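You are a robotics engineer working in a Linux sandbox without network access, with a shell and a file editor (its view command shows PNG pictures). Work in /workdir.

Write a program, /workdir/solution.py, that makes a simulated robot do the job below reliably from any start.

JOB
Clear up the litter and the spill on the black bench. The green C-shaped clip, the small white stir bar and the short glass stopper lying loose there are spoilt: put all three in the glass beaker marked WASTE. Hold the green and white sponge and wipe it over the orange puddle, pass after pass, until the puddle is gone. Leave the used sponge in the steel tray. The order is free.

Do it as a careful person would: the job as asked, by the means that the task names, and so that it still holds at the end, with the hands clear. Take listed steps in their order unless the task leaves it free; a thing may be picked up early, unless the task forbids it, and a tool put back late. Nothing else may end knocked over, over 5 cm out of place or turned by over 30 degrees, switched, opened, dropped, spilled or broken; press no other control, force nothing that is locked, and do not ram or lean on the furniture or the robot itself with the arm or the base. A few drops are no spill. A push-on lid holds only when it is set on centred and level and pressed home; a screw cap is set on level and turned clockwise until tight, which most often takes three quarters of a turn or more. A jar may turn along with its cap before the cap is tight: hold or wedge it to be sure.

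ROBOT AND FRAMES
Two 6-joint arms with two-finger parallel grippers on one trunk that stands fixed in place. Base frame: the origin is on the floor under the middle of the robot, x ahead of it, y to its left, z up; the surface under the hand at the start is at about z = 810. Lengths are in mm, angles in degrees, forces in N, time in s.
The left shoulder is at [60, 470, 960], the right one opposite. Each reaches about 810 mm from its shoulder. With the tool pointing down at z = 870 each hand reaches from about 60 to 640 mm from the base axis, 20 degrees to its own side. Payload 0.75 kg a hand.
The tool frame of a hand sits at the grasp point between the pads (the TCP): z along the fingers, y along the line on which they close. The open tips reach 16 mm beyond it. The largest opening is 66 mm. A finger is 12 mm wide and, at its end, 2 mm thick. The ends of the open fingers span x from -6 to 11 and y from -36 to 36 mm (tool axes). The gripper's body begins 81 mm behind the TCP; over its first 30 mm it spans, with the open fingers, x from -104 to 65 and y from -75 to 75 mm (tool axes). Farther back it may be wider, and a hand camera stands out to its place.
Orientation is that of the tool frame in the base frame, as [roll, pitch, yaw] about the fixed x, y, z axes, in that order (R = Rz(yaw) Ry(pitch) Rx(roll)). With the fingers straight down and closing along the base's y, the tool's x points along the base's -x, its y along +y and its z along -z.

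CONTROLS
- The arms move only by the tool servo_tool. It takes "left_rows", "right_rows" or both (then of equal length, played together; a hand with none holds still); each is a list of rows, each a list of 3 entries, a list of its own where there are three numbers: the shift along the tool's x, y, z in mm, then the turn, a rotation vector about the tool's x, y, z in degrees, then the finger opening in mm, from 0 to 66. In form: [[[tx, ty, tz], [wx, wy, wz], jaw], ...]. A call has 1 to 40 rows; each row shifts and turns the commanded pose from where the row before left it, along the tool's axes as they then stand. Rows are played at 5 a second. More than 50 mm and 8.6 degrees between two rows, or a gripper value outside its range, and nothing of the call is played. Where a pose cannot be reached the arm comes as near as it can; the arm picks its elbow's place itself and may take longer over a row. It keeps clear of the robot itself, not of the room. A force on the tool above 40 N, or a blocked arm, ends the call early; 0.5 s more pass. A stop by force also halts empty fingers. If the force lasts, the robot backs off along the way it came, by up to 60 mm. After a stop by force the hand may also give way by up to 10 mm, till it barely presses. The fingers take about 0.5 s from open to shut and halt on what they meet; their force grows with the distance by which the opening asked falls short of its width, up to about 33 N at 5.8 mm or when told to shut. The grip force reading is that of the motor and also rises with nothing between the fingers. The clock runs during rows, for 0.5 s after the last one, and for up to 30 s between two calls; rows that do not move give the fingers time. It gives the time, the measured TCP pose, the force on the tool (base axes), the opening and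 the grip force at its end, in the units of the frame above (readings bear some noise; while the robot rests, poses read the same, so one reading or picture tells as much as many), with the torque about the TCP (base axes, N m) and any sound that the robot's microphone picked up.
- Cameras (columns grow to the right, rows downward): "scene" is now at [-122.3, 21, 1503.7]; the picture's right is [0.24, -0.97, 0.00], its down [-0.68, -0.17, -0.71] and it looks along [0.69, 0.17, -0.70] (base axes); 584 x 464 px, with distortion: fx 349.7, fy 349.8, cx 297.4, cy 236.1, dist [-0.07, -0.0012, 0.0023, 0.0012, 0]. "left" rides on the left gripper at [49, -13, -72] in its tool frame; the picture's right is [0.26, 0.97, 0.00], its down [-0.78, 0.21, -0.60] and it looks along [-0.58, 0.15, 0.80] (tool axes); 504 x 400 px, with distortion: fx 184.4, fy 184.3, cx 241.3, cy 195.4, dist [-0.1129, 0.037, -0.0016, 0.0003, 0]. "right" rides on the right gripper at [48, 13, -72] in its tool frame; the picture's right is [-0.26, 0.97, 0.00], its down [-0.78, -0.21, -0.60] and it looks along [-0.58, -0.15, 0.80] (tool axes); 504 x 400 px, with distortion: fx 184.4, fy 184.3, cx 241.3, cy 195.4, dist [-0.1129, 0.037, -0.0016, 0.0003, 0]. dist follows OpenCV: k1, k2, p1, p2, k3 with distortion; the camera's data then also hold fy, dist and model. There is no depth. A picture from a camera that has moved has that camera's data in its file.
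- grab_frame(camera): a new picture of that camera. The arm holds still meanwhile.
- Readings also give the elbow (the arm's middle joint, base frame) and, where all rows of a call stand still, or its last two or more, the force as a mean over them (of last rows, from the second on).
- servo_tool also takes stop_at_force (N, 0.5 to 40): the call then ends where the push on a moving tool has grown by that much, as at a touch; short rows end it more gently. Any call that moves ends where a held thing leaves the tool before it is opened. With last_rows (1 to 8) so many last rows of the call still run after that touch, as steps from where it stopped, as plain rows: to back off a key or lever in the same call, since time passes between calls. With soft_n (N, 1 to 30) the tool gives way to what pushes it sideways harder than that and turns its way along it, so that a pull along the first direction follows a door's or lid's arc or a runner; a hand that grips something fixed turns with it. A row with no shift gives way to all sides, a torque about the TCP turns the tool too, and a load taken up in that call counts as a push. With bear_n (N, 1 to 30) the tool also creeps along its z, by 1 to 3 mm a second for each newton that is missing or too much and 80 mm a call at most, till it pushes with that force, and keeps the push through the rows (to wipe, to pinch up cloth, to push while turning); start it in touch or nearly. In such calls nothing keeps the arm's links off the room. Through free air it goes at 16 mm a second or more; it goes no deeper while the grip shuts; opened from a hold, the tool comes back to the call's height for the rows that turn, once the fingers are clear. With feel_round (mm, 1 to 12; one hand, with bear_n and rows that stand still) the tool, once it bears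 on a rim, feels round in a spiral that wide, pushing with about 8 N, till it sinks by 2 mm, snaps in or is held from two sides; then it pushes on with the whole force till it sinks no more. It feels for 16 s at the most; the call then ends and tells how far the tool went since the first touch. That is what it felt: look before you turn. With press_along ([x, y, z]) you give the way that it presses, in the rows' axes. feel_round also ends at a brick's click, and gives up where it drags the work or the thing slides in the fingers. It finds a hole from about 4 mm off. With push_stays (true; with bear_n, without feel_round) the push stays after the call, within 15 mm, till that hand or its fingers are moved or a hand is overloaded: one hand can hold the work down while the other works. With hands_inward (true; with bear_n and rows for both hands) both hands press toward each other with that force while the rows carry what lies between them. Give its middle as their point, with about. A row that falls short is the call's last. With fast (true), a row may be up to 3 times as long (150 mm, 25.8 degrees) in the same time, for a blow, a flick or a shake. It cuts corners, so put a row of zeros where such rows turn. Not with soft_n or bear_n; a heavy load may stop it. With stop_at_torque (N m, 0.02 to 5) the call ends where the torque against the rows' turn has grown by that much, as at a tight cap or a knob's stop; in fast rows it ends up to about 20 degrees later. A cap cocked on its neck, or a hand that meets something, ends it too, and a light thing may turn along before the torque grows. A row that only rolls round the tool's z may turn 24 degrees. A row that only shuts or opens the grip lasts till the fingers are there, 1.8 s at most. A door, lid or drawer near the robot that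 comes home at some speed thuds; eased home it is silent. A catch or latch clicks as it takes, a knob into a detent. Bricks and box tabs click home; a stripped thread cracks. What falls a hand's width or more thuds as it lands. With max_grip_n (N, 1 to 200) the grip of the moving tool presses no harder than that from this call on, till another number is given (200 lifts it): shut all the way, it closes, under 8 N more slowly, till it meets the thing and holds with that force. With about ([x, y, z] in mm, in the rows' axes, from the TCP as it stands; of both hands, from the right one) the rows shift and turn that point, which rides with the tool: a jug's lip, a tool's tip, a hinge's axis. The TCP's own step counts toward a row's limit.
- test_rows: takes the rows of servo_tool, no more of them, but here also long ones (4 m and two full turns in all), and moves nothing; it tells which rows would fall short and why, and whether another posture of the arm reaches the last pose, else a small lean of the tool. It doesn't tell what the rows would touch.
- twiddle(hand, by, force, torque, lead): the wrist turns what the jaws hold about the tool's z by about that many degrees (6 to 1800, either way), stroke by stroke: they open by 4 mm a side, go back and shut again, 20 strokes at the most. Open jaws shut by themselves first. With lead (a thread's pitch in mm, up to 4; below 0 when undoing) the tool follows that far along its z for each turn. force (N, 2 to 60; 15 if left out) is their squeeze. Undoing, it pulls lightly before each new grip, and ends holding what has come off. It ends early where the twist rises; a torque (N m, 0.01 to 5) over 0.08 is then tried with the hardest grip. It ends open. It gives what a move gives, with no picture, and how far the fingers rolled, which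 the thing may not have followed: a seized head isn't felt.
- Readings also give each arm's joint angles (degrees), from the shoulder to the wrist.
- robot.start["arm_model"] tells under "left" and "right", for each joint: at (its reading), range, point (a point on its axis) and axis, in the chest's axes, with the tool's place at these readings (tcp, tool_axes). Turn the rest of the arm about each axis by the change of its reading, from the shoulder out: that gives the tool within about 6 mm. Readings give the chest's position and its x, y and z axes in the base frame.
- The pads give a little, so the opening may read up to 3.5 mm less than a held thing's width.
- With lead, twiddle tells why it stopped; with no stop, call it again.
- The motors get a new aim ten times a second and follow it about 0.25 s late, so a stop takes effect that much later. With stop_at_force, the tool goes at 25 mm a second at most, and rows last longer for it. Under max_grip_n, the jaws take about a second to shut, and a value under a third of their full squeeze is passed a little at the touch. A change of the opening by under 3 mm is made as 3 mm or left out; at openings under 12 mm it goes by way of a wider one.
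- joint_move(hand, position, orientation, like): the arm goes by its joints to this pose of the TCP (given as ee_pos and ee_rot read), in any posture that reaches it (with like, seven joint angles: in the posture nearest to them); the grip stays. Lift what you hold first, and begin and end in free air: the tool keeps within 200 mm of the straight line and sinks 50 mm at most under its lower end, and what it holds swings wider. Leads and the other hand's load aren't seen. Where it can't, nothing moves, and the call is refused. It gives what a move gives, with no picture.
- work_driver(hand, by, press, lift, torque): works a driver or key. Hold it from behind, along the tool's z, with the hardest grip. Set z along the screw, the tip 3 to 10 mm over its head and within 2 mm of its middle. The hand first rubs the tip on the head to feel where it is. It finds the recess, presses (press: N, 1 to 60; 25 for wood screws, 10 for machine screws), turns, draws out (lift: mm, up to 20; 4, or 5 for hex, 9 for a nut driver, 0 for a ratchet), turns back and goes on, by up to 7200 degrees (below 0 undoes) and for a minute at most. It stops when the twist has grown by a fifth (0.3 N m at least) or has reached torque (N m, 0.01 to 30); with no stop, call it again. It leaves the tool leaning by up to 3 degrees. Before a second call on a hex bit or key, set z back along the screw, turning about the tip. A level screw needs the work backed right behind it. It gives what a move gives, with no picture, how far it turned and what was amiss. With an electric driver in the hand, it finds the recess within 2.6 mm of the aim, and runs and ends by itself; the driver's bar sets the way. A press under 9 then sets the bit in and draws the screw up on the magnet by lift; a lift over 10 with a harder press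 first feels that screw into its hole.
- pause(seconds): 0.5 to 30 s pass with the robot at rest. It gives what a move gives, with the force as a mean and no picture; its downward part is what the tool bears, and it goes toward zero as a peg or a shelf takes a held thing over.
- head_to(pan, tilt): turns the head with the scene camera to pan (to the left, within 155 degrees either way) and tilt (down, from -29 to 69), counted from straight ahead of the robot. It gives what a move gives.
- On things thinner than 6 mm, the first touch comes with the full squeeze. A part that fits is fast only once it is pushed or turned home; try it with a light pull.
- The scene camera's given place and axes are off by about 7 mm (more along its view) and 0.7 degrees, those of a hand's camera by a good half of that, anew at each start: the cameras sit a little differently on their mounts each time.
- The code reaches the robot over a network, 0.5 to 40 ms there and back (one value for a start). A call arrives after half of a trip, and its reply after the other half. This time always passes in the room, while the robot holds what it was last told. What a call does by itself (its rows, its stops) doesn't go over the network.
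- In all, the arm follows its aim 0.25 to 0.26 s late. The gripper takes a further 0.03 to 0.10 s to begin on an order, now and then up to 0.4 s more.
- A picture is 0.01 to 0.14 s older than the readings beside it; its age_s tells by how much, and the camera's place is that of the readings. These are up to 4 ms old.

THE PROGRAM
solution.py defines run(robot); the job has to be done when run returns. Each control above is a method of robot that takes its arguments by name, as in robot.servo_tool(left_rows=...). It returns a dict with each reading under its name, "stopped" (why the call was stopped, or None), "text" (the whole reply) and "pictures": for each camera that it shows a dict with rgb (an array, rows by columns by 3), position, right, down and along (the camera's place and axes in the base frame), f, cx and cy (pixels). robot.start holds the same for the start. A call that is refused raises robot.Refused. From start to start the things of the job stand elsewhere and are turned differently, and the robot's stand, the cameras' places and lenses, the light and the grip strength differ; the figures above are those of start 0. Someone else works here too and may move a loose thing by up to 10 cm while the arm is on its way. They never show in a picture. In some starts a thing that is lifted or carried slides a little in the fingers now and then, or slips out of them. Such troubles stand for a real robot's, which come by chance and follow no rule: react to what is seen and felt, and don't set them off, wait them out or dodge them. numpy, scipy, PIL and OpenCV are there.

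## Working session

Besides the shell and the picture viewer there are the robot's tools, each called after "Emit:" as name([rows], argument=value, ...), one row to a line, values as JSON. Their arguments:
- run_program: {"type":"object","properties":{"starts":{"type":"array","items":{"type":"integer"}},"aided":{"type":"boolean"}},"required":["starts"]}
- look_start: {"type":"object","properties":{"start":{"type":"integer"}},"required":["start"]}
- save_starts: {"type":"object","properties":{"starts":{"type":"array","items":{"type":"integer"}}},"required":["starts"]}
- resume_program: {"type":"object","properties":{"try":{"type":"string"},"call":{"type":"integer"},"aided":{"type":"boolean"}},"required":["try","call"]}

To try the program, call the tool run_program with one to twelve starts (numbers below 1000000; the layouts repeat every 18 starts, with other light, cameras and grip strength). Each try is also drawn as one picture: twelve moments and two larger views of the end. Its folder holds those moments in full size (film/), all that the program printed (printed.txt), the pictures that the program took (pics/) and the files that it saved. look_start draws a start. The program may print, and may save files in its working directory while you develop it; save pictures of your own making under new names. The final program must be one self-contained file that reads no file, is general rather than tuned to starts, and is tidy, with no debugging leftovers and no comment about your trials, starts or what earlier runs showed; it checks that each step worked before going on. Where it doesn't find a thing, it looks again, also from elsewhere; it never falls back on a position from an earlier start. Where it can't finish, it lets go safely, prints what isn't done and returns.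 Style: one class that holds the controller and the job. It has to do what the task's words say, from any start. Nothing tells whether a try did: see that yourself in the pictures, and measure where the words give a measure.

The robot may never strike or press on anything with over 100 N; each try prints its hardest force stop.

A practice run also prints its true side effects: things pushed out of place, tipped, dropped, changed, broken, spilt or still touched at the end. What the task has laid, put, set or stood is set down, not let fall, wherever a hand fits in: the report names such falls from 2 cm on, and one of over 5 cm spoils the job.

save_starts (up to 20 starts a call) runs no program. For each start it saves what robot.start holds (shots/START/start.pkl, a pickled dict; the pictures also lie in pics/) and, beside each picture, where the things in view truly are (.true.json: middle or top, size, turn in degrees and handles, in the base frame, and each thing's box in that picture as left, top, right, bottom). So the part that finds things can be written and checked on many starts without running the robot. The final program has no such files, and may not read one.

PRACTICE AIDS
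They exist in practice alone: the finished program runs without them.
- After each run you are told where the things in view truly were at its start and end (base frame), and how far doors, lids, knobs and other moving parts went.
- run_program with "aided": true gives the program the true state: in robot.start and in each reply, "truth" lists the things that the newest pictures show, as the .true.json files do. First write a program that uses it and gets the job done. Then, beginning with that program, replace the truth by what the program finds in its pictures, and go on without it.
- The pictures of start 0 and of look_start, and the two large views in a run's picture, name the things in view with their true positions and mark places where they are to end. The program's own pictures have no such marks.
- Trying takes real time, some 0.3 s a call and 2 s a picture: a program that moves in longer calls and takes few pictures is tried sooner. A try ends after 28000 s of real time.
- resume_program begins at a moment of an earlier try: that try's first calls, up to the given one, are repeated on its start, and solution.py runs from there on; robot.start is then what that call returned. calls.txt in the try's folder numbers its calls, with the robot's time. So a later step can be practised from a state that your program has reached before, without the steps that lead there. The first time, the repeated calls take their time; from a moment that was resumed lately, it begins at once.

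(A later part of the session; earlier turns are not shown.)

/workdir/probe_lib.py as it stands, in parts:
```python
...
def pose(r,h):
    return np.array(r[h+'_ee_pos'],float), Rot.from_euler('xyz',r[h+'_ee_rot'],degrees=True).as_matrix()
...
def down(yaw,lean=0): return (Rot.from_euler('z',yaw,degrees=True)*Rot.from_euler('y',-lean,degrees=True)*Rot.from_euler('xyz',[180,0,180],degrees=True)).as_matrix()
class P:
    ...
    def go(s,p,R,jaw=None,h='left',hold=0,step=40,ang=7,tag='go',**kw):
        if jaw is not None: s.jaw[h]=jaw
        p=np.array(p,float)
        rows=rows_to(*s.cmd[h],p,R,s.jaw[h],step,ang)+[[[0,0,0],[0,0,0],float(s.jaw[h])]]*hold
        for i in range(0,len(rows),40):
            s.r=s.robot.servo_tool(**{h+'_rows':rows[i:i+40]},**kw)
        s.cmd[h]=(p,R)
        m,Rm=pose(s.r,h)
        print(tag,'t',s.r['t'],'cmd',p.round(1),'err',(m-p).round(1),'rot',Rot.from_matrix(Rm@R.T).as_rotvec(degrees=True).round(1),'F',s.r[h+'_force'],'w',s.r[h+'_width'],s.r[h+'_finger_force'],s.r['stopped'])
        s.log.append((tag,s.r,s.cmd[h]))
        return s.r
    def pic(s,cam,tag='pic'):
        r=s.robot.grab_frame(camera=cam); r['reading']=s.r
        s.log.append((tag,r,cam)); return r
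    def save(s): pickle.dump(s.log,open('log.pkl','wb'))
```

Emit:
run_program(starts=[0,4,13], aided=true)

```text
start 0: the program ran to its end; ended at 40 s after 35 calls; force stops 0; side effects: sponge was laid on the spill, not wiped over it; picture: runs/003_start0/film.png
truly, at the start (base frame, mm): joint clip middle [276.0, 99.0, 816.0], turned -74.0 degrees; waste beaker middle [535.0, 263.0, 863.0], turned -123.0 degrees; stir bar middle [344.0, 61.0, 814.0], turned -145.0 degrees; glass stopper middle [391.0, 92.0, 828.0], turned 96.0 degrees; sponge middle [289.0, 338.0, 826.0]; steel tray top [305.0, -150.0, 813.0], turned -90.0 degrees; drying frame middle [520.0, -722.0, 928.0], turned -90.0 degrees; calculator 0 key middle [521.0, 73.0, 826.0], slid to -0.0 (shut 0.0, open 2.0); calculator 1 key middle [545.0, 70.0, 828.0], slid to -0.0 (shut 0.0, open 2.0); calculator point key middle [517.0, 44.0, 826.0], slid to -0.0 (shut 0.0, open 2.0); calculator 2 key middle [540.0, 41.0, 828.0], slid to -0.0 (shut 0.0, open 2.0); calculator 4 key middle [568.0, 67.0, 830.0], slid to -0.0 (shut 0.0, open 2.0); calculator equals key middle [513.0, 15.0, 826.0], slid to -0.0 (shut 0.0, open 2.0); calculator 5 key middle [564.0, 38.0, 830.0], slid to -0.0 (shut 0.0, open 2.0); calculator 3 key middle [536.0, 12.0, 828.0], slid to -0.0 (shut 0.0, open 2.0); calculator 7 key middle [591.0, 64.0, 832.0], slid to -0.0 (shut 0.0, open 2.0)
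truly, at the end (base frame, mm): joint clip middle [276.0, 99.0, 816.0], turned -74.0 degrees; waste beaker middle [535.0, 263.0, 863.0], turned -123.0 degrees; stir bar middle [344.0, 61.0, 814.0], turned -145.0 degrees; glass stopper middle [391.0, 92.0, 828.0], turned 96.0 degrees; sponge middle [289.0, 338.0, 826.0]; steel tray top [305.0, -150.0, 813.0], turned -90.0 degrees; calculator 0 key middle [521.0, 73.0, 826.0], slid to -0.0 (shut 0.0, open 2.0); calculator point key middle [517.0, 44.0, 826.0], slid to -0.0 (shut 0.0, open 2.0); calculator 1 key middle [545.0, 70.0, 828.0], slid to -0.0 (shut 0.0, open 2.0); calculator equals key middle [513.0, 15.0, 826.0], slid to -0.0 (shut 0.0, open 2.0); calculator 2 key middle [540.0, 41.0, 828.0], slid to -0.0 (shut 0.0, open 2.0); calculator 4 key middle [568.0, 67.0, 830.0], slid to -0.0 (shut 0.0, open 2.0); calculator 3 key middle [536.0, 12.0, 828.0], slid to -0.0 (shut 0.0, open 2.0); calculator plus key middle [509.0, -14.0, 826.0], slid to -0.0 (shut 0.0, open 2.0); calculator 5 key middle [564.0, 38.0, 830.0], slid to -0.0 (shut 0.0, open 2.0); calculator 7 key middle [591.0, 64.0, 832.0], slid to -0.0 (shut 0.0, open 2.0)
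truly, parts that move: calculator 0 key slides from 0 (shut) to 2 (open) mm: -0 at the start, -0 to -0 on the way, -0 at the end; calculator 1 key slides from 0 (shut) to 2 (open) mm: -0 at the start, -0 to -0 on the way, -0 at the end; calculator point key slides from 0 (shut) to 2 (open) mm: -0 at the start, -0 to -0 on the way, -0 at the end; calculator 2 key slides from 0 (shut) to 2 (open) mm: -0 at the start, -0 to -0 on the way, -0 at the end; calculator 4 key slides from 0 (shut) to 2 (open) mm: -0 at the start, -0 to -0 on the way, -0 at the end; calculator equals key slides from 0 (shut) to 2 (open) mm: -0 at the start, -0 to -0 on the way, -0 at the end; calculator 5 key slides from 0 (shut) to 2 (open) mm: -0 at the start, -0 to -0 on the way, -0 at the end; calculator 3 key slides from 0 (shut) to 2 (open) mm: -0 at the start, -0 to -0 on the way, -0 at the end
go t 2.9 cmd [ 250.  380. 1050.] err [ 0.   0.4 -0.9] rot [-0.1  0.5 -0.1] F [10.9, -6.5, 6.7] w 65.9 0.0 None
go t 5.1 cmd [ 330.  200. 1000.] err [-3.4  2.8  2. ] rot [ 0.3 -0.  -0. ] F [-11.5, 10.7, -4.5] w 65.9 0.1 None
go t 7.5 cmd [ 330.  200. 1000.] err [-2.   1.   1.8] rot [-0.1 -0.1 -0.1] F [-12.1, 9.9, -6.4] w 65.9 0.1 None
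go t 11.1 cmd [ 330.  200. 1000.] err [-1.5  0.7  2.2] rot [-0.  -0.1 -0.4] F [-7.4, 7.7, -3.2] w 65.9 0.1 None
go t 16.1 cmd [ 330.  200. 1000.] err [-1.2  0.4  2.3] rot [-0.1 -0.1  0. ] F [-2.9, 1.5, 0.4] w 65.9 0.1 None
go t 19.7 cmd [330. 150. 920.] err [0.4 0.8 5.3] rot [-0.4 -0.5 -0.3] F [-1.0, 2.2, 4.4] w 65.9 0.1 None
go t 22.1 cmd [330. 100. 900.] err [0.3 2.4 1.6] rot [ 0.1 -0.1  0.1] F [-10.7, 15.7, -2.4] w 65.9 0.1 None
go t 23.7 cmd [400.  50. 900.] err [-1.9  0.1  0.6] rot [ 0.3 -0.  -0.2] F [-18.1, 21.1, -3.4] w 65.9 0.0 None
go t 25.3 cmd [400.  50. 900.] err [ -0.2   1.5 -17.7] rot [1.7 1.1 0. ] F [15.5, -18.1, -2.6] w 65.9 0.1 None
go t 26.9 cmd [330. 100. 950.] err [  2.   -0.7 -11.1] rot [1.  0.5 0. ] F [11.1, -13.6, -2.5] w 65.9 0.0 None
go t 29.0 cmd [300. 300. 950.] err [ 1.4 -2.7 -4.7] rot [ 0.4  0.2 -0.3] F [12.2, -10.3, -0.9] w 65.9 0.1 None
go t 30.8 cmd [300. 300. 950.] err [ 0.9 -0.3 -3.1] rot [ 0.3  0.5 -0.1] F [10.8, -6.7, 1.7] w 65.9 0.0 None
go t 32.8 cmd [ 400.  300. 1000.] err [-3.   0.3 -0.4] rot [-0.4 -0.2 -0.7] F [-12.9, 4.9, -5.9] w 65.9 0.1 None
go t 34.4 cmd [ 500.  280. 1000.] err [-2.4 -1.2  0.3] rot [-0.4 -0.1 -0.3] F [-20.2, 7.1, -7.0] w 65.9 0.0 None
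go t 36.0 cmd [580. 280. 980.] err [-0.5 -2.2  2.9] rot [-0.5 -0.2 -0. ] F [-11.0, 3.4, -0.4] w 65.9 0.0 None
go t 38.0 cmd [450. 150. 950.] err [  0.6   0.4 -17. ] rot [ 1.   1.4 -0.4] F [21.4, -17.1, 2.3] w 65.9 0.1 None
go t 39.8 cmd [ 330.  200. 1000.] err [ 2.3 -1.3 -9.4] rot [ 0.7  0.8 -0.2] F [13.1, -12.5, 2.5] w 65.9 0.1 None

start 4: the program ran to its end; ended at 40 s after 35 calls; force stops 0; side effects: sponge was laid on the spill, not wiped over it; picture: runs/003_start4/film.png
truly, at the start (base frame, mm): joint clip middle [311.0, 181.0, 816.0], turned 32.0 degrees; waste beaker middle [552.0, 287.0, 863.0], turned 89.0 degrees; stir bar middle [361.0, 93.0, 814.0], turned -29.0 degrees; glass stopper middle [273.0, 65.0, 828.0], turned 42.0 degrees; sponge middle [272.0, 339.0, 826.0]; steel tray top [305.0, -100.0, 813.0], turned -90.0 degrees; drying frame middle [520.0, -672.0, 928.0], turned -90.0 degrees
truly, at the end (base frame, mm): joint clip middle [311.0, 181.0, 816.0], turned 32.0 degrees; waste beaker middle [552.0, 287.0, 863.0], turned 89.0 degrees; stir bar middle [361.0, 93.0, 814.0], turned -29.0 degrees; glass stopper middle [273.0, 65.0, 828.0], turned 42.0 degrees; sponge middle [272.0, 339.0, 826.0]; steel tray top [305.0, -100.0, 813.0], turned -90.0 degrees; calculator 0 key middle [521.0, 123.0, 826.0], slid to -0.0 (shut 0.0, open 2.0); calculator point key middle [517.0, 94.0, 826.0], slid to -0.0 (shut 0.0, open 2.0); calculator 1 key middle [545.0, 120.0, 828.0], slid to -0.0 (shut 0.0, open 2.0); calculator equals key middle [513.0, 65.0, 826.0], slid to -0.0 (shut 0.0, open 2.0); calculator 2 key middle [540.0, 91.0, 828.0], slid to -0.0 (shut 0.0, open 2.0); calculator plus key middle [509.0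, 36.0, 826.0], slid to -0.0 (shut 0.0, open 2.0); calculator 3 key middle [536.0, 62.0, 828.0], slid to -0.0 (shut 0.0, open 2.0); calculator 4 key middle [568.0, 117.0, 830.0], slid to -0.0 (shut 0.0, open 2.0); calculator 5 key middle [564.0, 88.0, 830.0], slid to -0.0 (shut 0.0, open 2.0); calculator minus key middle [532.0, 33.0, 828.0], slid to -0.0 (shut 0.0, open 2.0)
truly, parts that move: calculator 0 key slides from 0 (shut) to 2 (open) mm: -0 at the start, -0 to -0 on the way, -0 at the end; calculator point key slides from 0 (shut) to 2 (open) mm: -0 at the start, -0 to -0 on the way, -0 at the end; calculator 1 key slides from 0 (shut) to 2 (open) mm: -0 at the start, -0 to -0 on the way, -0 at the end; calculator equals key slides from 0 (shut) to 2 (open) mm: -0 at the start, -0 to -0 on the way, -0 at the end; calculator 2 key slides from 0 (shut) to 2 (open) mm: -0 at the start, -0 to -0 on the way, -0 at the end; calculator plus key slides from 0 (shut) to 2 (open) mm: -0 at the start, -0 to -0 on the way, -0 at the end; calculator 3 key slides from 0 (shut) to 2 (open) mm: -0 at the start, -0 to -0 on the way, -0 at the end; calculator 4 key slides from 0 (shut) to 2 (open) mm: -0 at the start, -0 to -0 on the way, -0 at the end
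go t 2.9 cmd [ 250.  380. 1050.] err [ 0.6 -0.5 -0.9] rot [0.1 0.6 0.1] F [10.5, -5.8, 8.2] w 65.9 0.0 None
go t 5.0 cmd [ 330.  200. 1000.] err [-1.2  2.2 -0.3] rot [ 0.3  0.2 -0.1] F [-10.7, 12.0, -7.2] w 65.9 0.0 None
go t 7.4 cmd [ 330.  200. 1000.] err [-0.7  0.9 -0.1] rot [0.1 0.  0.4] F [-7.9, 7.9, -3.8] w 65.9 0.1 None
go t 11.0 cmd [ 330.  200. 1000.] err [-0.6  0.9 -0.1] rot [ 0.2  0.2 -0.5] F [-9.8, 10.7, -5.5] w 65.9 0.0 None
go t 16.0 cmd [ 330.  200. 1000.] err [-0.3  0.5  0.2] rot [0.1 0.2 0.5] F [-4.5, 4.3, -2.2] w 65.9 0.0 None
go t 19.6 cmd [330. 150. 920.] err [0.2 0.8 2. ] rot [-0.1 -0.3 -0.2] F [-0.4, 1.6, 3.2] w 65.9 0.0 None
go t 21.9 cmd [330. 100. 900.] err [ 0.3  2.4 -1.7] rot [0.5 0.1 0.3] F [-9.7, 13.0, -2.1] w 65.9 0.0 None
go t 23.5 cmd [400.  50. 900.] err [-1.4  0.6 -3.2] rot [0.6 0.3 0.1] F [-17.7, 21.8, -3.4] w 65.9 0.0 None
go t 25.1 cmd [400.  50. 900.] err [  1.2   1.6 -18.5] rot [ 1.5  1.3 -0. ] F [14.5, -17.3, -2.4] w 65.9 0.0 None
go t 26.7 cmd [330. 100. 950.] err [  3.   -0.9 -11.5] rot [ 1.2  0.5 -0.2] F [10.6, -13.9, -1.2] w 65.9 0.1 None
go t 28.9 cmd [300. 300. 950.] err [ 2.6 -1.8 -3.1] rot [ 0.3  0.1 -0.3] F [11.2, -9.9, -0.1] w 65.9 0.0 None
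go t 30.6 cmd [300. 300. 950.] err [ 2.4  0.1 -3. ] rot [ 0.4  0.5 -0. ] F [10.8, -7.4, 2.1] w 65.9 0.1 None
go t 32.6 cmd [ 400.  300. 1000.] err [-2.3  0.6 -1.4] rot [ 0.1 -0.  -0.5] F [-12.1, 5.1, -5.7] w 65.9 0.0 None
go t 34.2 cmd [ 500.  280. 1000.] err [-1.7 -1.  -1.8] rot [ 0.1  0.2 -0.1] F [-20.8, 7.8, -7.8] w 65.9 0.1 None
go t 35.8 cmd [580. 280. 980.] err [-0.4 -2.1 -3.1] rot [-0.1  0.4  0.1] F [-34.0, 11.6, -10.7] w 65.9 0.0 None
go t 37.8 cmd [450. 150. 950.] err [  1.8   0.9 -17.1] rot [ 1.2  1.6 -0.4] F [18.3, -14.9, 0.5] w 65.9 0.0 None
go t 39.5 cmd [ 330.  200. 1000.] err [ 2.7 -1.2 -9.4] rot [ 0.9  0.9 -0.4] F [13.1, -12.6, 2.9] w 65.9 0.1 None

start 13: the program ran to its end; ended at 42 s after 36 calls; force stops 0; side effects: sponge was laid on the spill, not wiped over it; picture: runs/003_start13/film.png
truly, at the start (base frame, mm): joint clip middle [315.0, 107.0, 816.0], turned 94.0 degrees; waste beaker middle [494.0, 256.0, 863.0], turned 99.0 degrees; stir bar middle [405.0, 79.0, 814.0], turned 168.0 degrees; glass stopper middle [259.0, 77.0, 828.0], turned 91.0 degrees; sponge middle [294.0, 209.0, 826.0]; steel tray top [305.0, -150.0, 813.0], turned -90.0 degrees; steel tray middle [305.0, -150.0, 831.0], turned -90.0 degrees; record sheet middle [525.0, 525.0, 810.0], its own corners [[382.0, 638.0, 810.0], [371.0, 428.0, 810.0], [668.0, 412.0, 810.0], [679.0, 622.0, 810.0]], 100% lying open; calculator plus key middle [509.0, -14.0, 826.0], slid to -0.0 (shut 0.0, open 2.0); calculator equals key middle [513.0, 15.0, 826.0], slid to -0.0 (shut 0.0, open 2.0); calculator point key middle [517.0, 44.0, 826.0], slid to -0.0 (shut 0.0, open 2.0); calculator minus key middle [532.0, -17.0, 828.0], slid to -0.0 (shut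 0.0, open 2.0); crystallising dish middle [765.0, 467.0, 1156.0], turned -153.0 degrees; calculator 3 key middle [536.0, 12.0, 828.0], slid to -0.0 (shut 0.0, open 2.0); calculator 0 key middle [521.0, 73.0, 826.0], slid to -0.0 (shut 0.0, open 2.0); calculator 2 key middle [540.0, 41.0, 828.0], slid to -0.0 (shut 0.0, open 2.0)
truly, at the end (base frame, mm): joint clip middle [315.0, 107.0, 816.0], turned 94.0 degrees; waste beaker middle [494.0, 256.0, 863.0], turned 99.0 degrees; stir bar middle [405.0, 79.0, 814.0], turned 168.0 degrees; glass stopper middle [259.0, 77.0, 828.0], turned 91.0 degrees; sponge middle [294.0, 209.0, 826.0]; steel tray top [305.0, -150.0, 813.0], turned -90.0 degrees; calculator 0 key middle [521.0, 73.0, 826.0], slid to -0.0 (shut 0.0, open 2.0); calculator point key middle [517.0, 44.0, 826.0], slid to -0.0 (shut 0.0, open 2.0); calculator 1 key middle [545.0, 70.0, 828.0], slid to -0.0 (shut 0.0, open 2.0); calculator equals key middle [513.0, 15.0, 826.0], slid to -0.0 (shut 0.0, open 2.0); calculator 2 key middle [540.0, 41.0, 828.0], slid to -0.0 (shut 0.0, open 2.0); calculator 4 key middle [568.0, 67.0, 830.0], slid to -0.0 (shut 0.0, open 2.0); calculator 3 key middle [536.0, 12.0, 828.0], slid to -0.0 (shut 0.0, open 2.0); calculator plus key middle [509.0, -14.0, 826.0], slid to -0.0 (shut 0.0, open 2.0); calculator 5 key middle [564.0, 38.0, 830.0], slid to -0.0 (shut 0.0, open 2.0); calculator 7 key middle [591.0, 63.0, 832.0], slid to -0.0 (shut 0.0, open 2.0)
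truly, parts that move: calculator plus key slides from 0 (shut) to 2 (open) mm: -0 at the start, -0 to -0 on the way, -0 at the end; calculator equals key slides from 0 (shut) to 2 (open) mm: -0 at the start, -0 to -0 on the way, -0 at the end; calculator point key slides from 0 (shut) to 2 (open) mm: -0 at the start, -0 to -0 on the way, -0 at the end; calculator minus key slides from 0 (shut) to 2 (open) mm: -0 at the start, -0 to -0 on the way, -0 at the end; calculator 3 key slides from 0 (shut) to 2 (open) mm: -0 at the start, -0 to -0 on the way, -0 at the end; calculator 0 key slides from 0 (shut) to 2 (open) mm: -0 at the start, -0 to -0 on the way, -0 at the end; calculator 2 key slides from 0 (shut) to 2 (open) mm: -0 at the start, -0 to -0 on the way, -0 at the end; calculator 1 key slides from 0 (shut) to 2 (open) mm: -0 at the start, -0 to -0 on the way, -0 at the end
go t 2.5 cmd [ 300. -400. 1150.] err [ 4.4 -0.8 -0.7] rot [0.7 0.2 0.1] F [12.1, 3.3, 8.6] w 66.1 0.0 None
go t 5.6 cmd [ 250.  380. 1050.] err [-0.2  0.  -0.7] rot [0.4 0.2 0.3] F [9.2, -4.1, 8.5] w 66.1 0.0 None
go t 7.8 cmd [ 330.  200. 1000.] err [ 0.6  2.6 -0.3] rot [ 0.3 -0.1 -0.1] F [-9.4, 11.0, -4.1] w 66.1 0.0 None
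go t 10.2 cmd [ 330.  200. 1000.] err [0.3 1.  0.5] rot [ 0.5 -0.4  0.2] F [-7.7, 8.0, -4.3] w 66.1 0.1 None
go t 13.8 cmd [ 330.  200. 1000.] err [-0.1  0.6  0.6] rot [ 0.4 -0.2 -0.2] F [-7.7, 8.7, -5.5] w 66.1 0.1 None
go t 18.7 cmd [ 330.  200. 1000.] err [0.1 0.3 0.8] rot [ 0.3 -0.2  0.6] F [-1.0, 2.2, 0.5] w 66.1 0.1 None
go t 22.3 cmd [330. 150. 920.] err [1.2 3.  1.8] rot [ 0.4 -0.2 -0.1] F [-5.1, 7.2, 1.9] w 66.1 0.1 None
go t 24.7 cmd [330. 100. 900.] err [ 0.2  3.2 -1.1] rot [ 0.5 -0.4 -0. ] F [-7.0, 9.8, 1.3] w 66.1 0.1 None
go t 26.3 cmd [400.  50. 900.] err [-0.5  1.3 -2.4] rot [ 0.4 -0.5 -0.3] F [-16.4, 19.8, -3.2] w 66.1 0.1 None
go t 27.9 cmd [400.  50. 900.] err [  0.7   1.7 -17.8] rot [ 2.   0.9 -0. ] F [14.4, -17.5, -1.5] w 66.1 0.0 None
go t 29.4 cmd [330. 100. 950.] err [  3.   -1.  -12.1] rot [1.2 0.2 0. ] F [10.8, -13.7, -2.2] w 66.1 0.0 None
go t 31.6 cmd [300. 300. 950.] err [ 3.7 -2.6 -2.8] rot [ 0.4  0.1 -0.1] F [10.7, -8.8, -1.0] w 66.1 0.1 None
go t 33.4 cmd [300. 300. 950.] err [ 1.7  0.7 -2.8] rot [ 0.7  0.3 -0. ] F [11.5, -7.4, 2.7] w 66.1 0.0 None
go t 35.4 cmd [ 400.  300. 1000.] err [-2.4 -0.8 -1. ] rot [ 0.3 -0.3 -0.5] F [-13.9, 5.9, -6.4] w 66.1 0.0 None
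go t 36.9 cmd [ 500.  280. 1000.] err [-0.8 -0.3 -0.8] rot [ 0.3 -0.1 -0.1] F [-19.4, 7.4, -7.5] w 66.1 0.0 None
go t 38.5 cmd [580. 280. 980.] err [-1.4 -2.   1.5] rot [ 0.1 -0.1 -0.1] F [-31.2, 10.8, -10.3] w 66.1 0.0 None
go t 40.5 cmd [450. 150. 950.] err [  1.8   1.6 -15.5] rot [ 1.6  1.2 -0.2] F [20.4, -16.3, 1.6] w 66.1 0.1 None
go t 42.2 cmd [ 330.  200. 1000.] err [ 5.7 -1.1 -7.9] rot [ 1.   0.4 -0.2] F [13.2, -11.3, 2.8] w 66.1 0.0 None
```

```bash
cd /workdir; cat > mont.py <<'E'
import sys,glob
from PIL import Image, ImageDraw
def mont(files,out,cols=4,scale=1.0,crop=None):
    ims=[Image.open(f).convert('RGB') for f in files]
    if crop: ims=[i.crop(crop) for i in ims]
    w=int(max(i.width for i in ims)*scale);h=int(max(i.height for i in ims)*scale)
    W=Image.new('RGB',(w*cols,h*((len(ims)+cols-1)//cols)))
    for k,i in enumerate(ims):
        i=i.resize((int(i.width*scale),int(i.height*scale)),Image.BICUBIC)
        ImageDraw.Draw(i).text((3,3),files[k].split('/')[-1][:-4],fill=(255,255,0))
        W.paste(i,((k%cols)*w,(k//cols)*h))
    W.save(out)
if __name__=='__main__':
    mont(sys.argv[4:],sys.argv[1],int(sys.argv[2]),float(sys.argv[3]))
E
python3 mont.py my/m.png 4 0.9 $(ls runs/003_start0/pics/*left.png | tail -16)
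```

```text
(no output)
```

View /workdir/my/m.png

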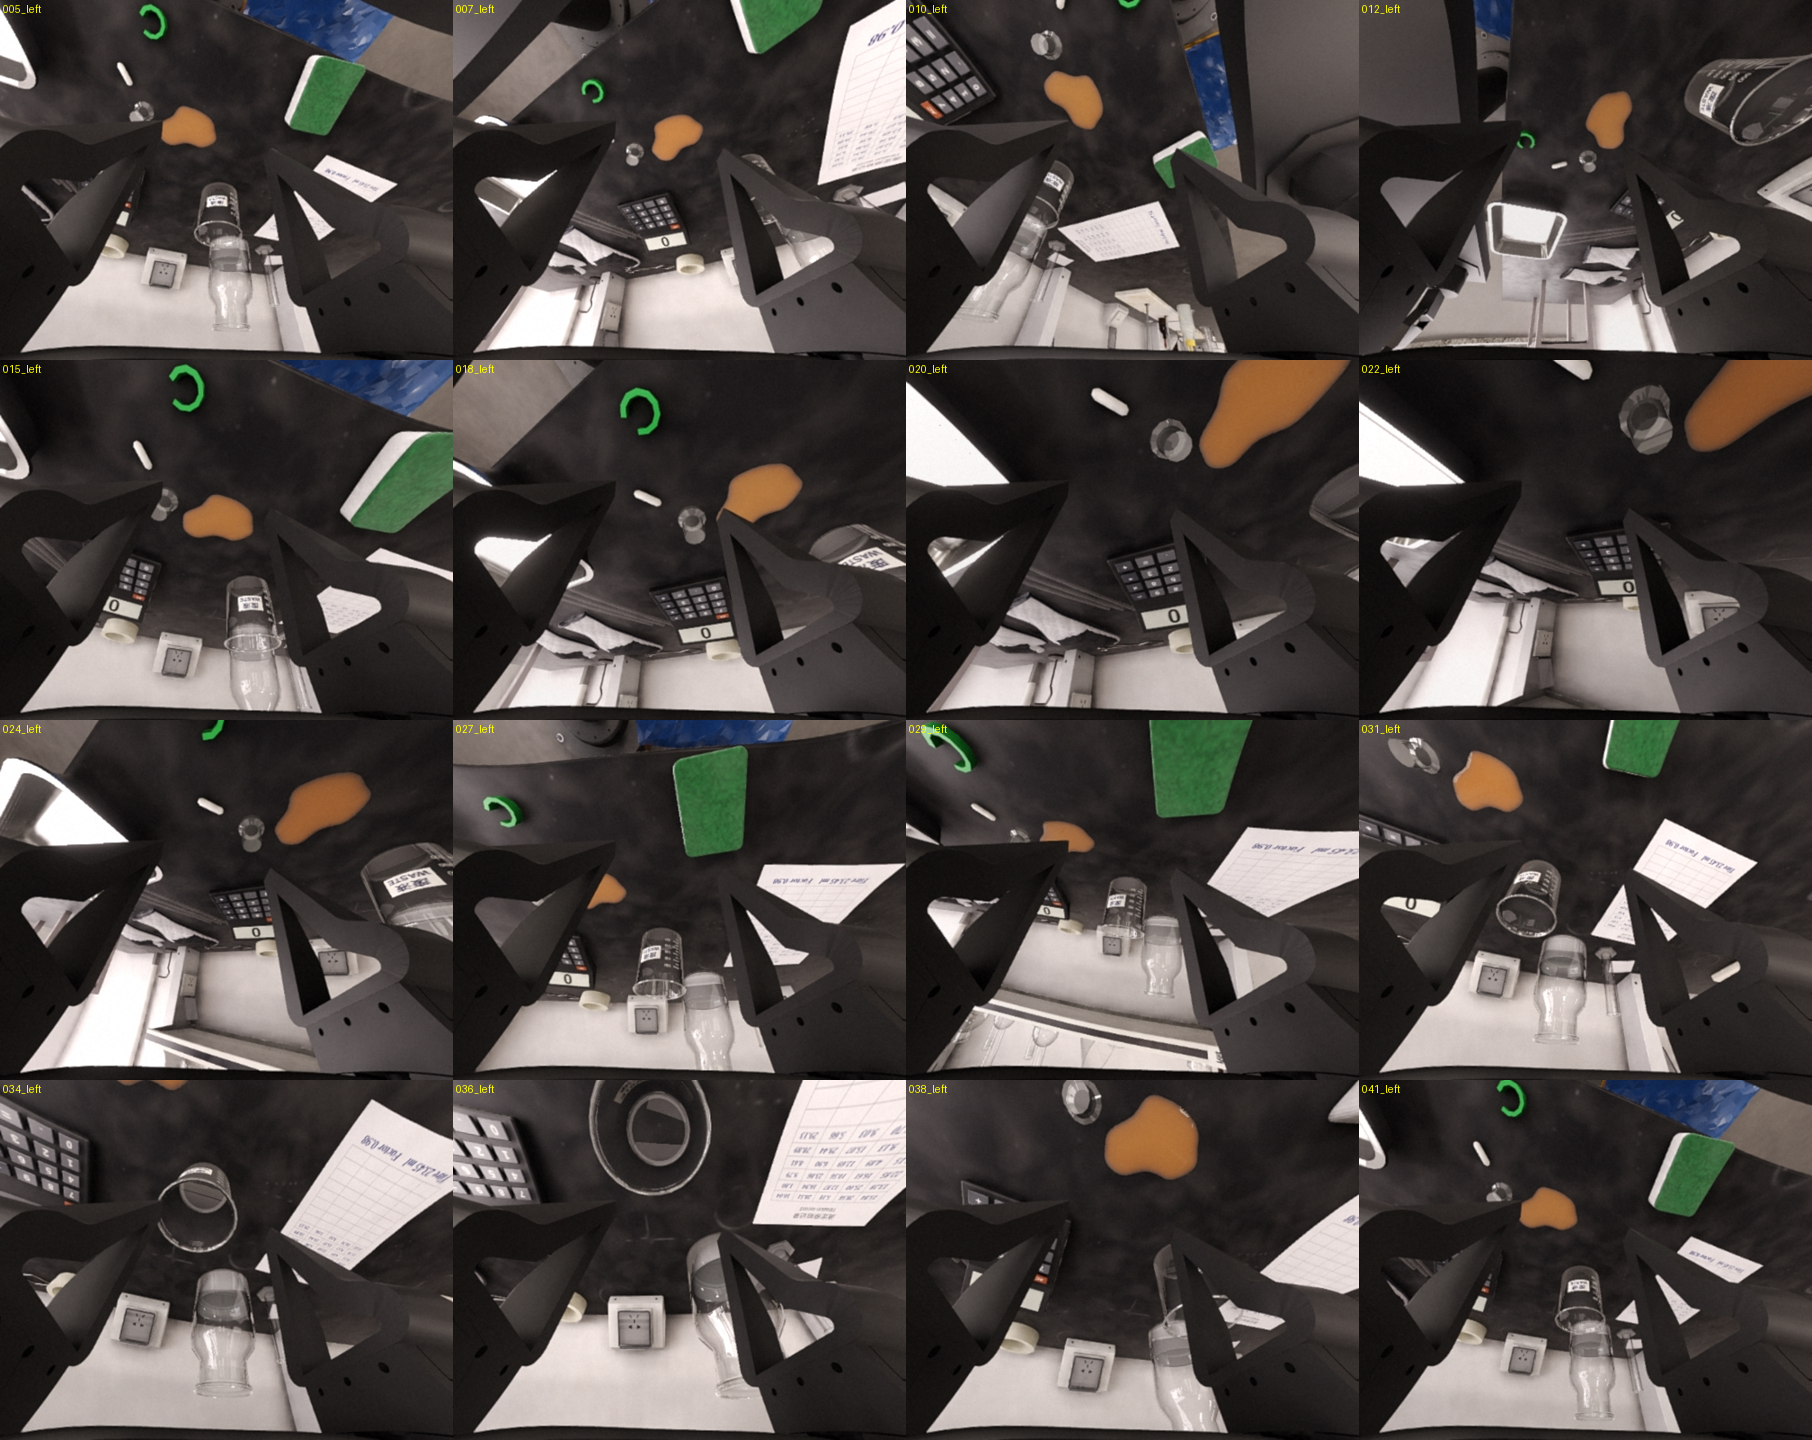

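```bash
cd /workdir; cat > ana.py <<'E'
import numpy as np, pickle, cv2, itertools, json
from scipy.spatial.transform import Rotation as Rot
from scipy.optimize import least_squares
np.set_printoptions(suppress=True,linewidth=200,precision=1)
def camRT(p): return np.array([p['right'],p['down'],p['along']],float).T, np.array(p['position'],float)
def proj(p,X,R=None,t=None):
    if R is None: R,t=camRT(p)
    c=(np.atleast_2d(X)-t)@R
    x=c[:,0]/c[:,2];y=c[:,1]/c[:,2];k1,k2,p1,p2,k3=p['dist'];r2=x*x+y*y
    f=1+k1*r2+k2*r2*r2
    return np.c_[(x*f+2*p1*x*y+p2*(r2+2*x*x))*p['f']+p['cx'],(y*f+p1*(r2+2*y*y)+2*p2*x*y)*p['fy']+p['cy']]
def pts(t):
    n=t['name']
    if 'size' in t and len(t['size'])==3:
        s=np.array(t['size'])/2; R=Rot.from_euler('z',t['yaw'],degrees=True).as_matrix()
        if n=='waste beaker':
            a=np.linspace(0,2*np.pi,36)
            return np.r_[np.c_[41*np.cos(a),41*np.sin(a),a*0+53],np.c_[37*np.cos(a),37*np.sin(a),a*0-53]]+t['centre']
        return np.array(list(itertools.product([-1,1],repeat=3)))*s@R.T+t['centre']
    if n=='sponge':
        c=np.array(t['corners']);return np.r_[np.c_[c[:,:2],[810]*4],np.c_[c[:,:2],[842]*4]]
    if n=='record sheet': return np.array(t['corners'])
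    return np.array([t.get('centre',t.get('top'))])
E
python3 - <<'E'
import sys; sys.path.insert(0,'/workdir')
from ana import *
log=pickle.load(open('/workdir/runs/003_start0/log.pkl','rb'))
for tag,r,c in log:
    if tag=='pic' and c=='left':
        p=r['pictures']['left']
        print([ (t['name'][:14],t.get('box')) for t in r['truth']][:8]); print(r['truth'][0].keys()); break
s=pickle.load(open('/workdir/shots/0/start.pkl','rb'))
for cam in ('scene','left'):
  p=s['pictures'][cam]
  for t in json.load(open(f'/workdir/shots/0/pics/000_{cam}.true.json'))['things'][:8]:
    u=proj(p,pts(t)); print(t['name'],t.get('box'),u.min(0),u.max(0))
E
ls runs/003_start0/pics | head
```

```text
[('joint clip', None), ('waste beaker', None), ('stir bar', None), ('glass stopper', None), ('sponge', None), ('steel tray', None), ('calculator 0 k', None), ('calculator poi', None)]
dict_keys(['name', 'centre', 'size', 'yaw', 'tilt', 'foot_top_z'])
joint clip [303, 316, 315, 331] [300.  320.3] [313.5 335.5]
waste beaker [254, 196, 286, 244] [252.3 198.3] [283.8 246.5]
stir bar [327, 297, 335, 308] [324.7 300.2] [333.4 313.3]
glass stopper [315, 274, 328, 289] [312.6 274.2] [327.8 295.3]
sponge [193, 275, 231, 317] [188.7 278.1] [226.7 320.3]
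steel tray None [421.  340.8] [421.  340.8]
drying frame [569, 201, 615, 331] [572.4 197.5] [785.1 356.8]
calculator 0 key [333, 242, 342, 248] [336.8 248.5] [336.8 248.5]
joint clip [142, 0, 166, 31] [134.5  20.7] [161.5  48. ]
waste beaker [193, 166, 237, 225] [194.3 175.1] [236.4 233.3]
stir bar [124, 50, 139, 73] [118.7  67.3] [135.7  87.9]
glass stopper [136, 86, 159, 106] [127.3  99.1] [155.6 123.8]
sponge [271, 42, 332, 115] [267.4  52.5] [319.8 118.9]
steel tray None [-94.8 -43.8] [-94.8 -43.8]
drying frame None [-8899950.4 -1528667.1] [5.1e+14 9.3e+13]
calculator 0 key None [136.3 169.7] [136.3 169.7]
000_left.json
000_left.png
000_right.json
000_right.png
000_scene.json
000_scene.png
003_scene.json
003_scene.png
005_left.json
005_left.png
```

```bash
cd /workdir; cat > pnp0.py <<'E'
from ana import *
import sys
def fit(p,things):
    R0,t0=camRT(p);H,W=p['rgb'].shape[:2]
    th=[t for t in things if t.get('box') and t['name'] in('joint clip','waste beaker','stir bar','glass stopper','sponge','record sheet') or (t.get('box') and 'key' in t['name'])]
    def res(x):
        R=Rot.from_rotvec(x[:3],degrees=True).as_matrix()@R0;t=t0+x[3:]
        o=[]
        for k in th:
            u=proj(p,pts(k),R,t);b=np.array(k['box'],float)
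            lo,hi=u.min(0),u.max(0)
            if k['name'] in('sponge','record sheet','waste beaker'):
                d=np.r_[lo,hi]-b; d[(b<=0)|(b>=[W,H,W-1,H-1])]=0
                o+=list(d*(0.5 if k['name']!='record sheet' else 1))
            elif b.min()>0: o+=list((lo+hi)/2-(b[:2]+b[2:])/2)
        return np.r_[o,x[3:]/30]
    s=least_squares(res,np.zeros(6),loss='soft_l1')
    return s.x,np.abs(s.fun).mean(),len(s.fun)
for s in range(18):
    st=pickle.load(open(f'shots/{s}/start.pkl','rb'))
    out=[]
    for cam in('left','scene'):
        p=st['pictures'][cam]
        x,e,n=fit(p,json.load(open(f'shots/{s}/pics/000_{cam}.true.json'))['things'])
        if cam=='left':
            tcp=np.array(st['left_ee_pos']);t0=np.array(p['position'])
            d=Rot.from_rotvec(x[:3],degrees=True).apply(tcp-t0)+t0+x[3:]-tcp
            a=-st['left_joint angles'][0]; Q=Rot.from_euler('z',a,degrees=True).inv()
            out+=['rot(radial frame)',Q.apply(x[:3]),'tcp',Q.apply(d),round(e,1),n]
        else: out+=['| scene',x]
    print(s,*out)
E
python3 pnp0.py
```

```text
0 rot(radial frame) [ 0.  -4.9  2.2] tcp [-6.9  6.3 -1.8] 0.5 15 | scene [ 0.2  0.8 -0.3 -7.3  1.9 12.9]
1 rot(radial frame) [4.  1.  0.6] tcp [0.4 2.9 0.1] 0.6 29 | scene [ 0.5  0.2 -0.6  6.6 -4.2 -3.8]
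2 rot(radial frame) [ 0.8  1.2 -1.2] tcp [ 7.2 -4.3  7.7] 1.8 27 | scene [-0.5 -0.4  0.1 -0.2 -0.7  7.6]
3 rot(radial frame) [-6.6  3.9  0.6] tcp [ 0.  25.9 -5.6] 0.5 17 | scene [ 0.7  0.1 -0.1  2.4  1.5  3.7]
4 rot(radial frame) [-0.7  2.  -2. ] tcp [-3.1 17.2  0.1] 0.3 17 | scene [-0.6 -0.8  0.3 10.4 -1.5 -7.2]
5 rot(radial frame) [-0.3  0.7 -0. ] tcp [-4.1  7.1  1.3] 0.4 25 | scene [-0.3  0.2 -0.4  1.9  6.3 -2.5]
6 rot(radial frame) [3.4 0.3 1.2] tcp [ 5.   0.  10.3] 1.2 17 | scene [-0.4 -0.2  0.2  1.4  1.5 -3.7]
7 rot(radial frame) [-3.3 -1.5  0.5] tcp [-15.    1.2 -11.3] 0.2 17 | scene [ 0.7  1.1 -0.2 12.3 -2.6  0.8]
8 rot(radial frame) [-5.2 -1.4  0.3] tcp [-7.2 -1.8  2.4] 0.2 15 | scene [-0.7 -0.9  0.1  7.6  1.4  5.9]
9 rot(radial frame) [-1.3 -3.3 -3.6] tcp [-8.1  3.5  4.8] 0.3 17 | scene [0.4 0.5 0.9 6.2 5.3 2.2]
10 rot(radial frame) [-2.9  2.  -3.4] tcp [ 7.  -2.2  4.6] 0.6 21 | scene [-0.3  1.3  0.4 12.7 -1.3 18. ]
11 rot(radial frame) [-4.2  0.3 -0.4] tcp [ 0.6 -3.3  3.2] 0.2 17 | scene [-0.3 -0.1  0.3 15.6  3.3 -8.9]
12 rot(radial frame) [-1.9  0.7  3.1] tcp [-5.  -5.   4.8] 0.5 25 | scene [ 0.3  1.1  0.4 -0.8 -7.3 20.1]
13 rot(radial frame) [-2.8  1.4 -0.5] tcp [12.7 -0.9  6.9] 1.1 31 | scene [-0.2  0.5  0.2  6.3  4.4  2.1]
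14 rot(radial frame) [-0.1  0.4 -1.1] tcp [-7.5  3.8  1.6] 0.2 17 | scene [ 0.4 -0.6  0.2 -0.2  1.2  6.3]
15 rot(radial frame) [ 0.9 -2.8 -3.1] tcp [ 0.3 -4.8 -5.3] 0.4 17 | scene [-0.2  0.1  0.3  2.7  0.3 -5.5]
16 rot(radial frame) [ 2.2  1.2 -3.3] tcp [-4.8  9.9 -0.7] 0.4 17 | scene [ 0.6  0.1  1.  10.2 -8.1  1. ]
17 rot(radial frame) [1.1 1.  0.7] tcp [-4.   6.1 -6.3] 0.2 15 | scene [0.2 0.1 0.7 3.7 2.5 3.2]
```

```bash
cd /workdir; sed -i "s/        print(tag,'t'/        print(file=LOG,*(tag,'t'/; s/s.r\['stopped'\])\$/s.r['stopped']),flush=True)/" probe_lib.py; sed -i "2a LOG=open('log.txt','w')" probe_lib.py; cat > p3.py <<'E'
def run(robot):
    a=P(robot)
    if a.cmd['right'][0][1]>-300: a.go([300,-400,1150],down(0),h='right')
    for p,R in (([480,250,1020],down(0,60)),([500,540,950],down(0,0))):
        a.go([400,350,1050],down(0,20))
        for j in (66,44,22,0):
            a.go(p,R,jaw=j,hold=3); a.pic('left')
    a.go([400,350,1100],down(0,0),jaw=20)
    a.go([250,150,1300],down(-70,80),hold=2)
    robot.head_to(pan=18,tilt=18)
    R=down(-70,90)
    for roll in (0,45,90):
        a.go([130,50,1410],R@Rot.from_euler('z',roll,degrees=True).as_matrix(),hold=3); a.pic('scene')
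    a.save()
E
cat probe_lib.py p3.py > solution.py; grep -n LOG probe_lib.py
```

```text
3:LOG=open('log.txt','w')
27:        print(file=LOG,*(tag,'t',s.r['t'],'cmd',p.round(1),'err',(m-p).round(1),'rot',Rot.from_matrix(Rm@R.T).as_rotvec(degrees=True).round(1),'F',s.r[h+'_force'],'w',s.r[h+'_width'],s.r[h+'_finger_force'],s.r['stopped']),flush=True)
```

Emit:
run_program(starts=[0], aided=true)

```text
start 0: the program ran to its end; ended at 32 s after 27 calls; force stops 0; side effects: sponge was laid on the spill, not wiped over it; picture: runs/004_start0/film.png
truly, at the start (base frame, mm): joint clip middle [276.0, 99.0, 816.0], turned -74.0 degrees; waste beaker middle [535.0, 263.0, 863.0], turned -123.0 degrees; stir bar middle [344.0, 61.0, 814.0], turned -145.0 degrees; glass stopper middle [391.0, 92.0, 828.0], turned 96.0 degrees; sponge middle [289.0, 338.0, 826.0]; steel tray top [305.0, -150.0, 813.0], turned -90.0 degrees; drying frame middle [520.0, -722.0, 928.0], turned -90.0 degrees; calculator 0 key middle [521.0, 73.0, 826.0], slid to -0.0 (shut 0.0, open 2.0); calculator 1 key middle [545.0, 70.0, 828.0], slid to -0.0 (shut 0.0, open 2.0); calculator point key middle [517.0, 44.0, 826.0], slid to -0.0 (shut 0.0, open 2.0); calculator 2 key middle [540.0, 41.0, 828.0], slid to -0.0 (shut 0.0, open 2.0); calculator 4 key middle [568.0, 67.0, 830.0], slid to -0.0 (shut 0.0, open 2.0); calculator equals key middle [513.0, 15.0, 826.0], slid to -0.0 (shut 0.0, open 2.0); calculator 5 key middle [564.0, 38.0, 830.0], slid to -0.0 (shut 0.0, open 2.0); calculator 3 key middle [536.0, 12.0, 828.0], slid to -0.0 (shut 0.0, open 2.0); calculator 7 key middle [591.0, 64.0, 832.0], slid to -0.0 (shut 0.0, open 2.0)
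truly, at the end (base frame, mm): waste beaker middle [535.0, 263.0, 863.0], turned -123.0 degrees; stir bar middle [344.0, 61.0, 814.0], turned -145.0 degrees; glass stopper middle [391.0, 92.0, 828.0], turned 96.0 degrees; sponge middle [289.0, 338.0, 826.0]; steel tray top [305.0, -150.0, 813.0], turned -90.0 degrees; drying frame middle [520.0, -722.0, 928.0], turned -90.0 degrees
truly, parts that move: calculator 0 key slides from 0 (shut) to 2 (open) mm: -0 at the start, -0 to -0 on the way, -0 at the end; calculator 1 key slides from 0 (shut) to 2 (open) mm: -0 at the start, -0 to -0 on the way, -0 at the end; calculator point key slides from 0 (shut) to 2 (open) mm: -0 at the start, -0 to -0 on the way, -0 at the end; calculator 2 key slides from 0 (shut) to 2 (open) mm: -0 at the start, -0 to -0 on the way, -0 at the end; calculator 4 key slides from 0 (shut) to 2 (open) mm: -0 at the start, -0 to -0 on the way, -0 at the end; calculator equals key slides from 0 (shut) to 2 (open) mm: -0 at the start, -0 to -0 on the way, -0 at the end; calculator 5 key slides from 0 (shut) to 2 (open) mm: -0 at the start, -0 to -0 on the way, -0 at the end; calculator 3 key slides from 0 (shut) to 2 (open) mm: -0 at the start, -0 to -0 on the way, -0 at the end
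```

```bash
cd /workdir; tail -5 runs/004_start0/log.txt; python3 mont.py my/m.png 4 0.9 $(ls runs/004_start0/pics/*left.png | tail -8); python3 -c "
from mont import *
mont(sorted(glob.glob('runs/004_start0/pics/*scene.png'))[1:],'my/m2.png',3,1.0)"
```

```text
go t 19.4 cmd [ 400.  350. 1100.] err [  1.8   2.  -12. ] rot [ 0.1  1.6 -0.1] F [0.9, 1.2, -9.8] w 19.9 0.0 None
go t 23.3 cmd [ 250.  150. 1300.] err [ 1.3  0.7 -1.4] rot [ 0.4 -0.2  0.4] F [6.4, -3.3, 10.7] w 19.9 0.1 None
go t 26.8 cmd [ 130.   50. 1410.] err [-5.5  2.9 -2.4] rot [ 0.2 -0.6  0.1] F [4.3, 9.7, -13.9] w 19.9 0.0 None
go t 29.4 cmd [ 130.   50. 1410.] err [-5.3  2.3 -1.4] rot [ 0.  -0.3 -0.1] F [-1.5, 2.9, 0.2] w 19.9 0.1 None
go t 32.0 cmd [ 130.   50. 1410.] err [-3.8  2.9 -0.8] rot [-0.  -0.2  0.3] F [0.0, 6.0, -2.7] w 19.9 0.0 None
```

View /workdir/my/m.png

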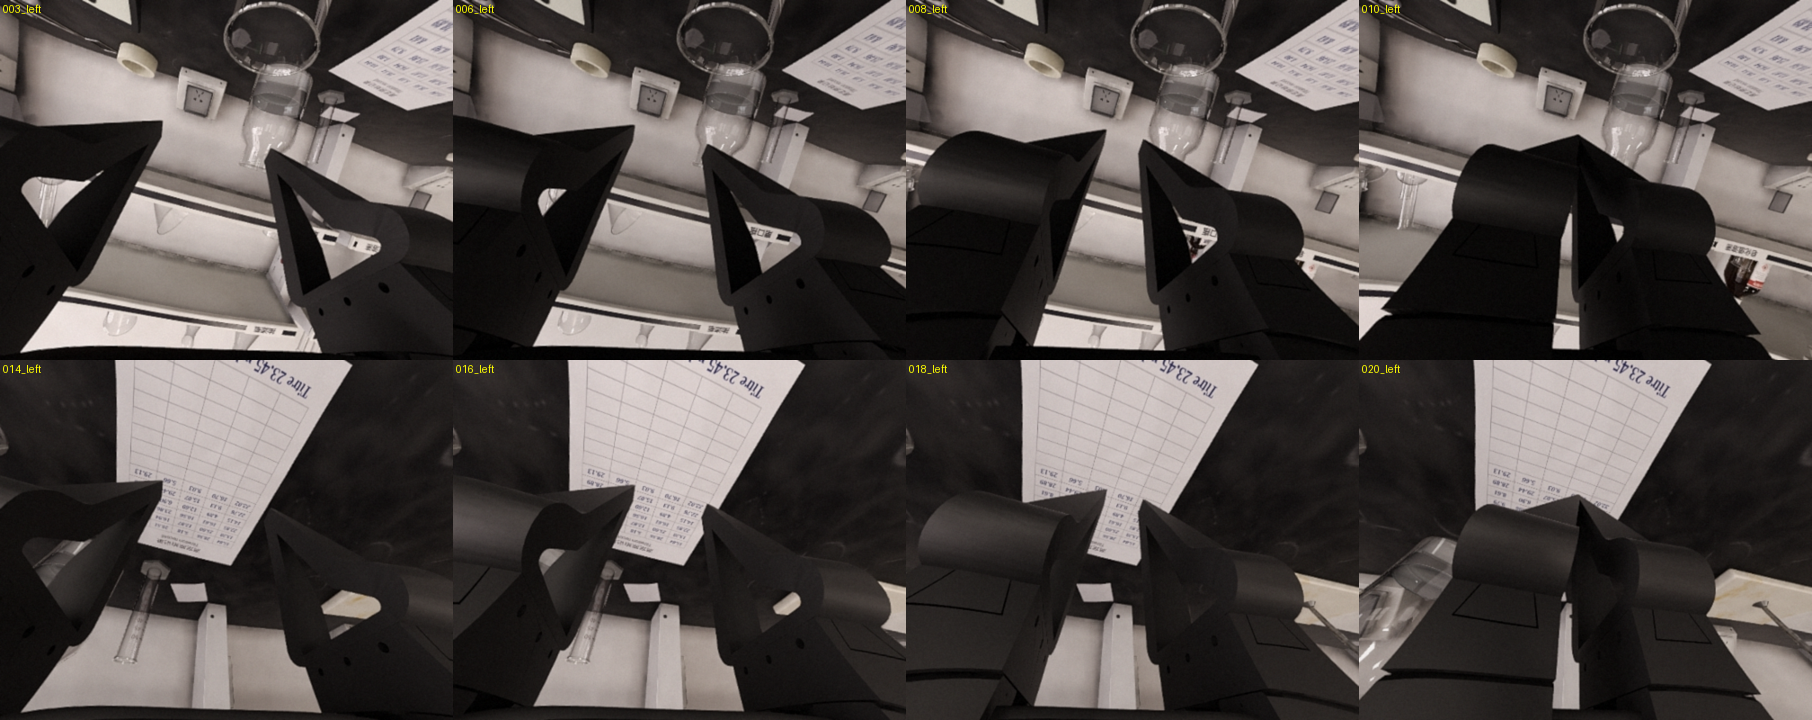

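View /workdir/my/m2.png

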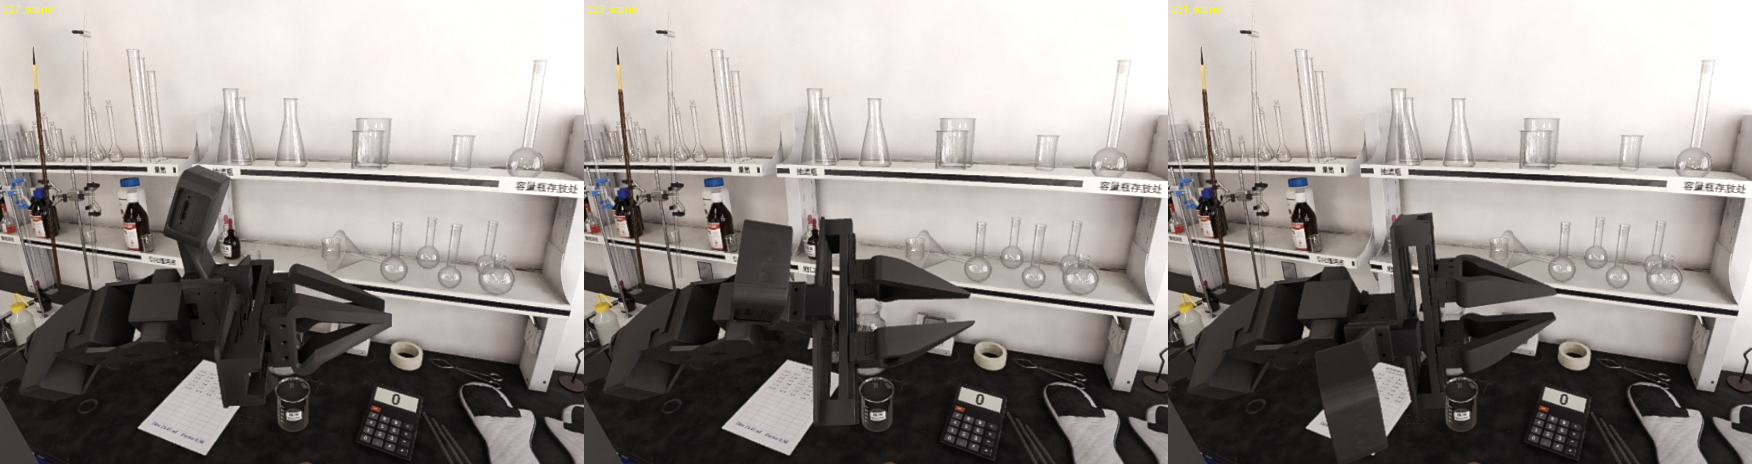

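```bash
cd /workdir; python3 - <<'E'
from ana import *
from probe_lib import pose
log=pickle.load(open('runs/004_start0/log.pkl','rb'))
pics=[(r['pictures']['scene'],r['reading']) for tag,r,c in log if tag=='pic' and c=='scene']
outs=[]
for (p,rd),(ax,off) in zip([pics[0],pics[1]],[(0,[0,0,0]),(1,[0,0,0])]):
    t,R=pose(rd,'left')
    print('cam in tool',R.T@(p['position']-t))
    S=5
    zs=np.arange(-110,30,1/S); ys=np.arange(-70,70,1/S)
    Z,Y=np.meshgrid(zs,ys); X=np.zeros(Z.shape+(3,)); X[...,2]=Z; X[...,ax]=Y
    if ax==0: X[...,1]=10*np.sign((R.T@(p['position']-t))[1])
    u=proj(p,X.reshape(-1,3)@R.T+t).reshape(Z.shape+(2,)).astype('f4')
    im=cv2.remap(p['rgb'],u[...,0],u[...,1],cv2.INTER_CUBIC)
    im=((im/255.)**0.55*255).astype('u1').copy()
    for z in range(-110,30,10):
        x=int((z+110)*S); cv2.line(im,(x,0),(x,699),(255,0,0) if z==0 else (0,160,255),1); cv2.putText(im,str(z),(x+2,12),0,0.4,(255,0,0))
    for y in range(-70,70,10):
        x=int((y+70)*S); cv2.line(im,(0,x),(699,x),(255,0,0) if y==0 else (0,160,255),1); cv2.putText(im,str(y),(2,x-2),0,0.4,(255,0,0))
    outs.append(im)
cv2.imwrite('my/m.png',np.hstack(outs)[...,::-1])
E
```

```text
cam in tool [-143.2 -227.   -60.6]
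cam in tool [-261.   -61.5  -60.2]
```

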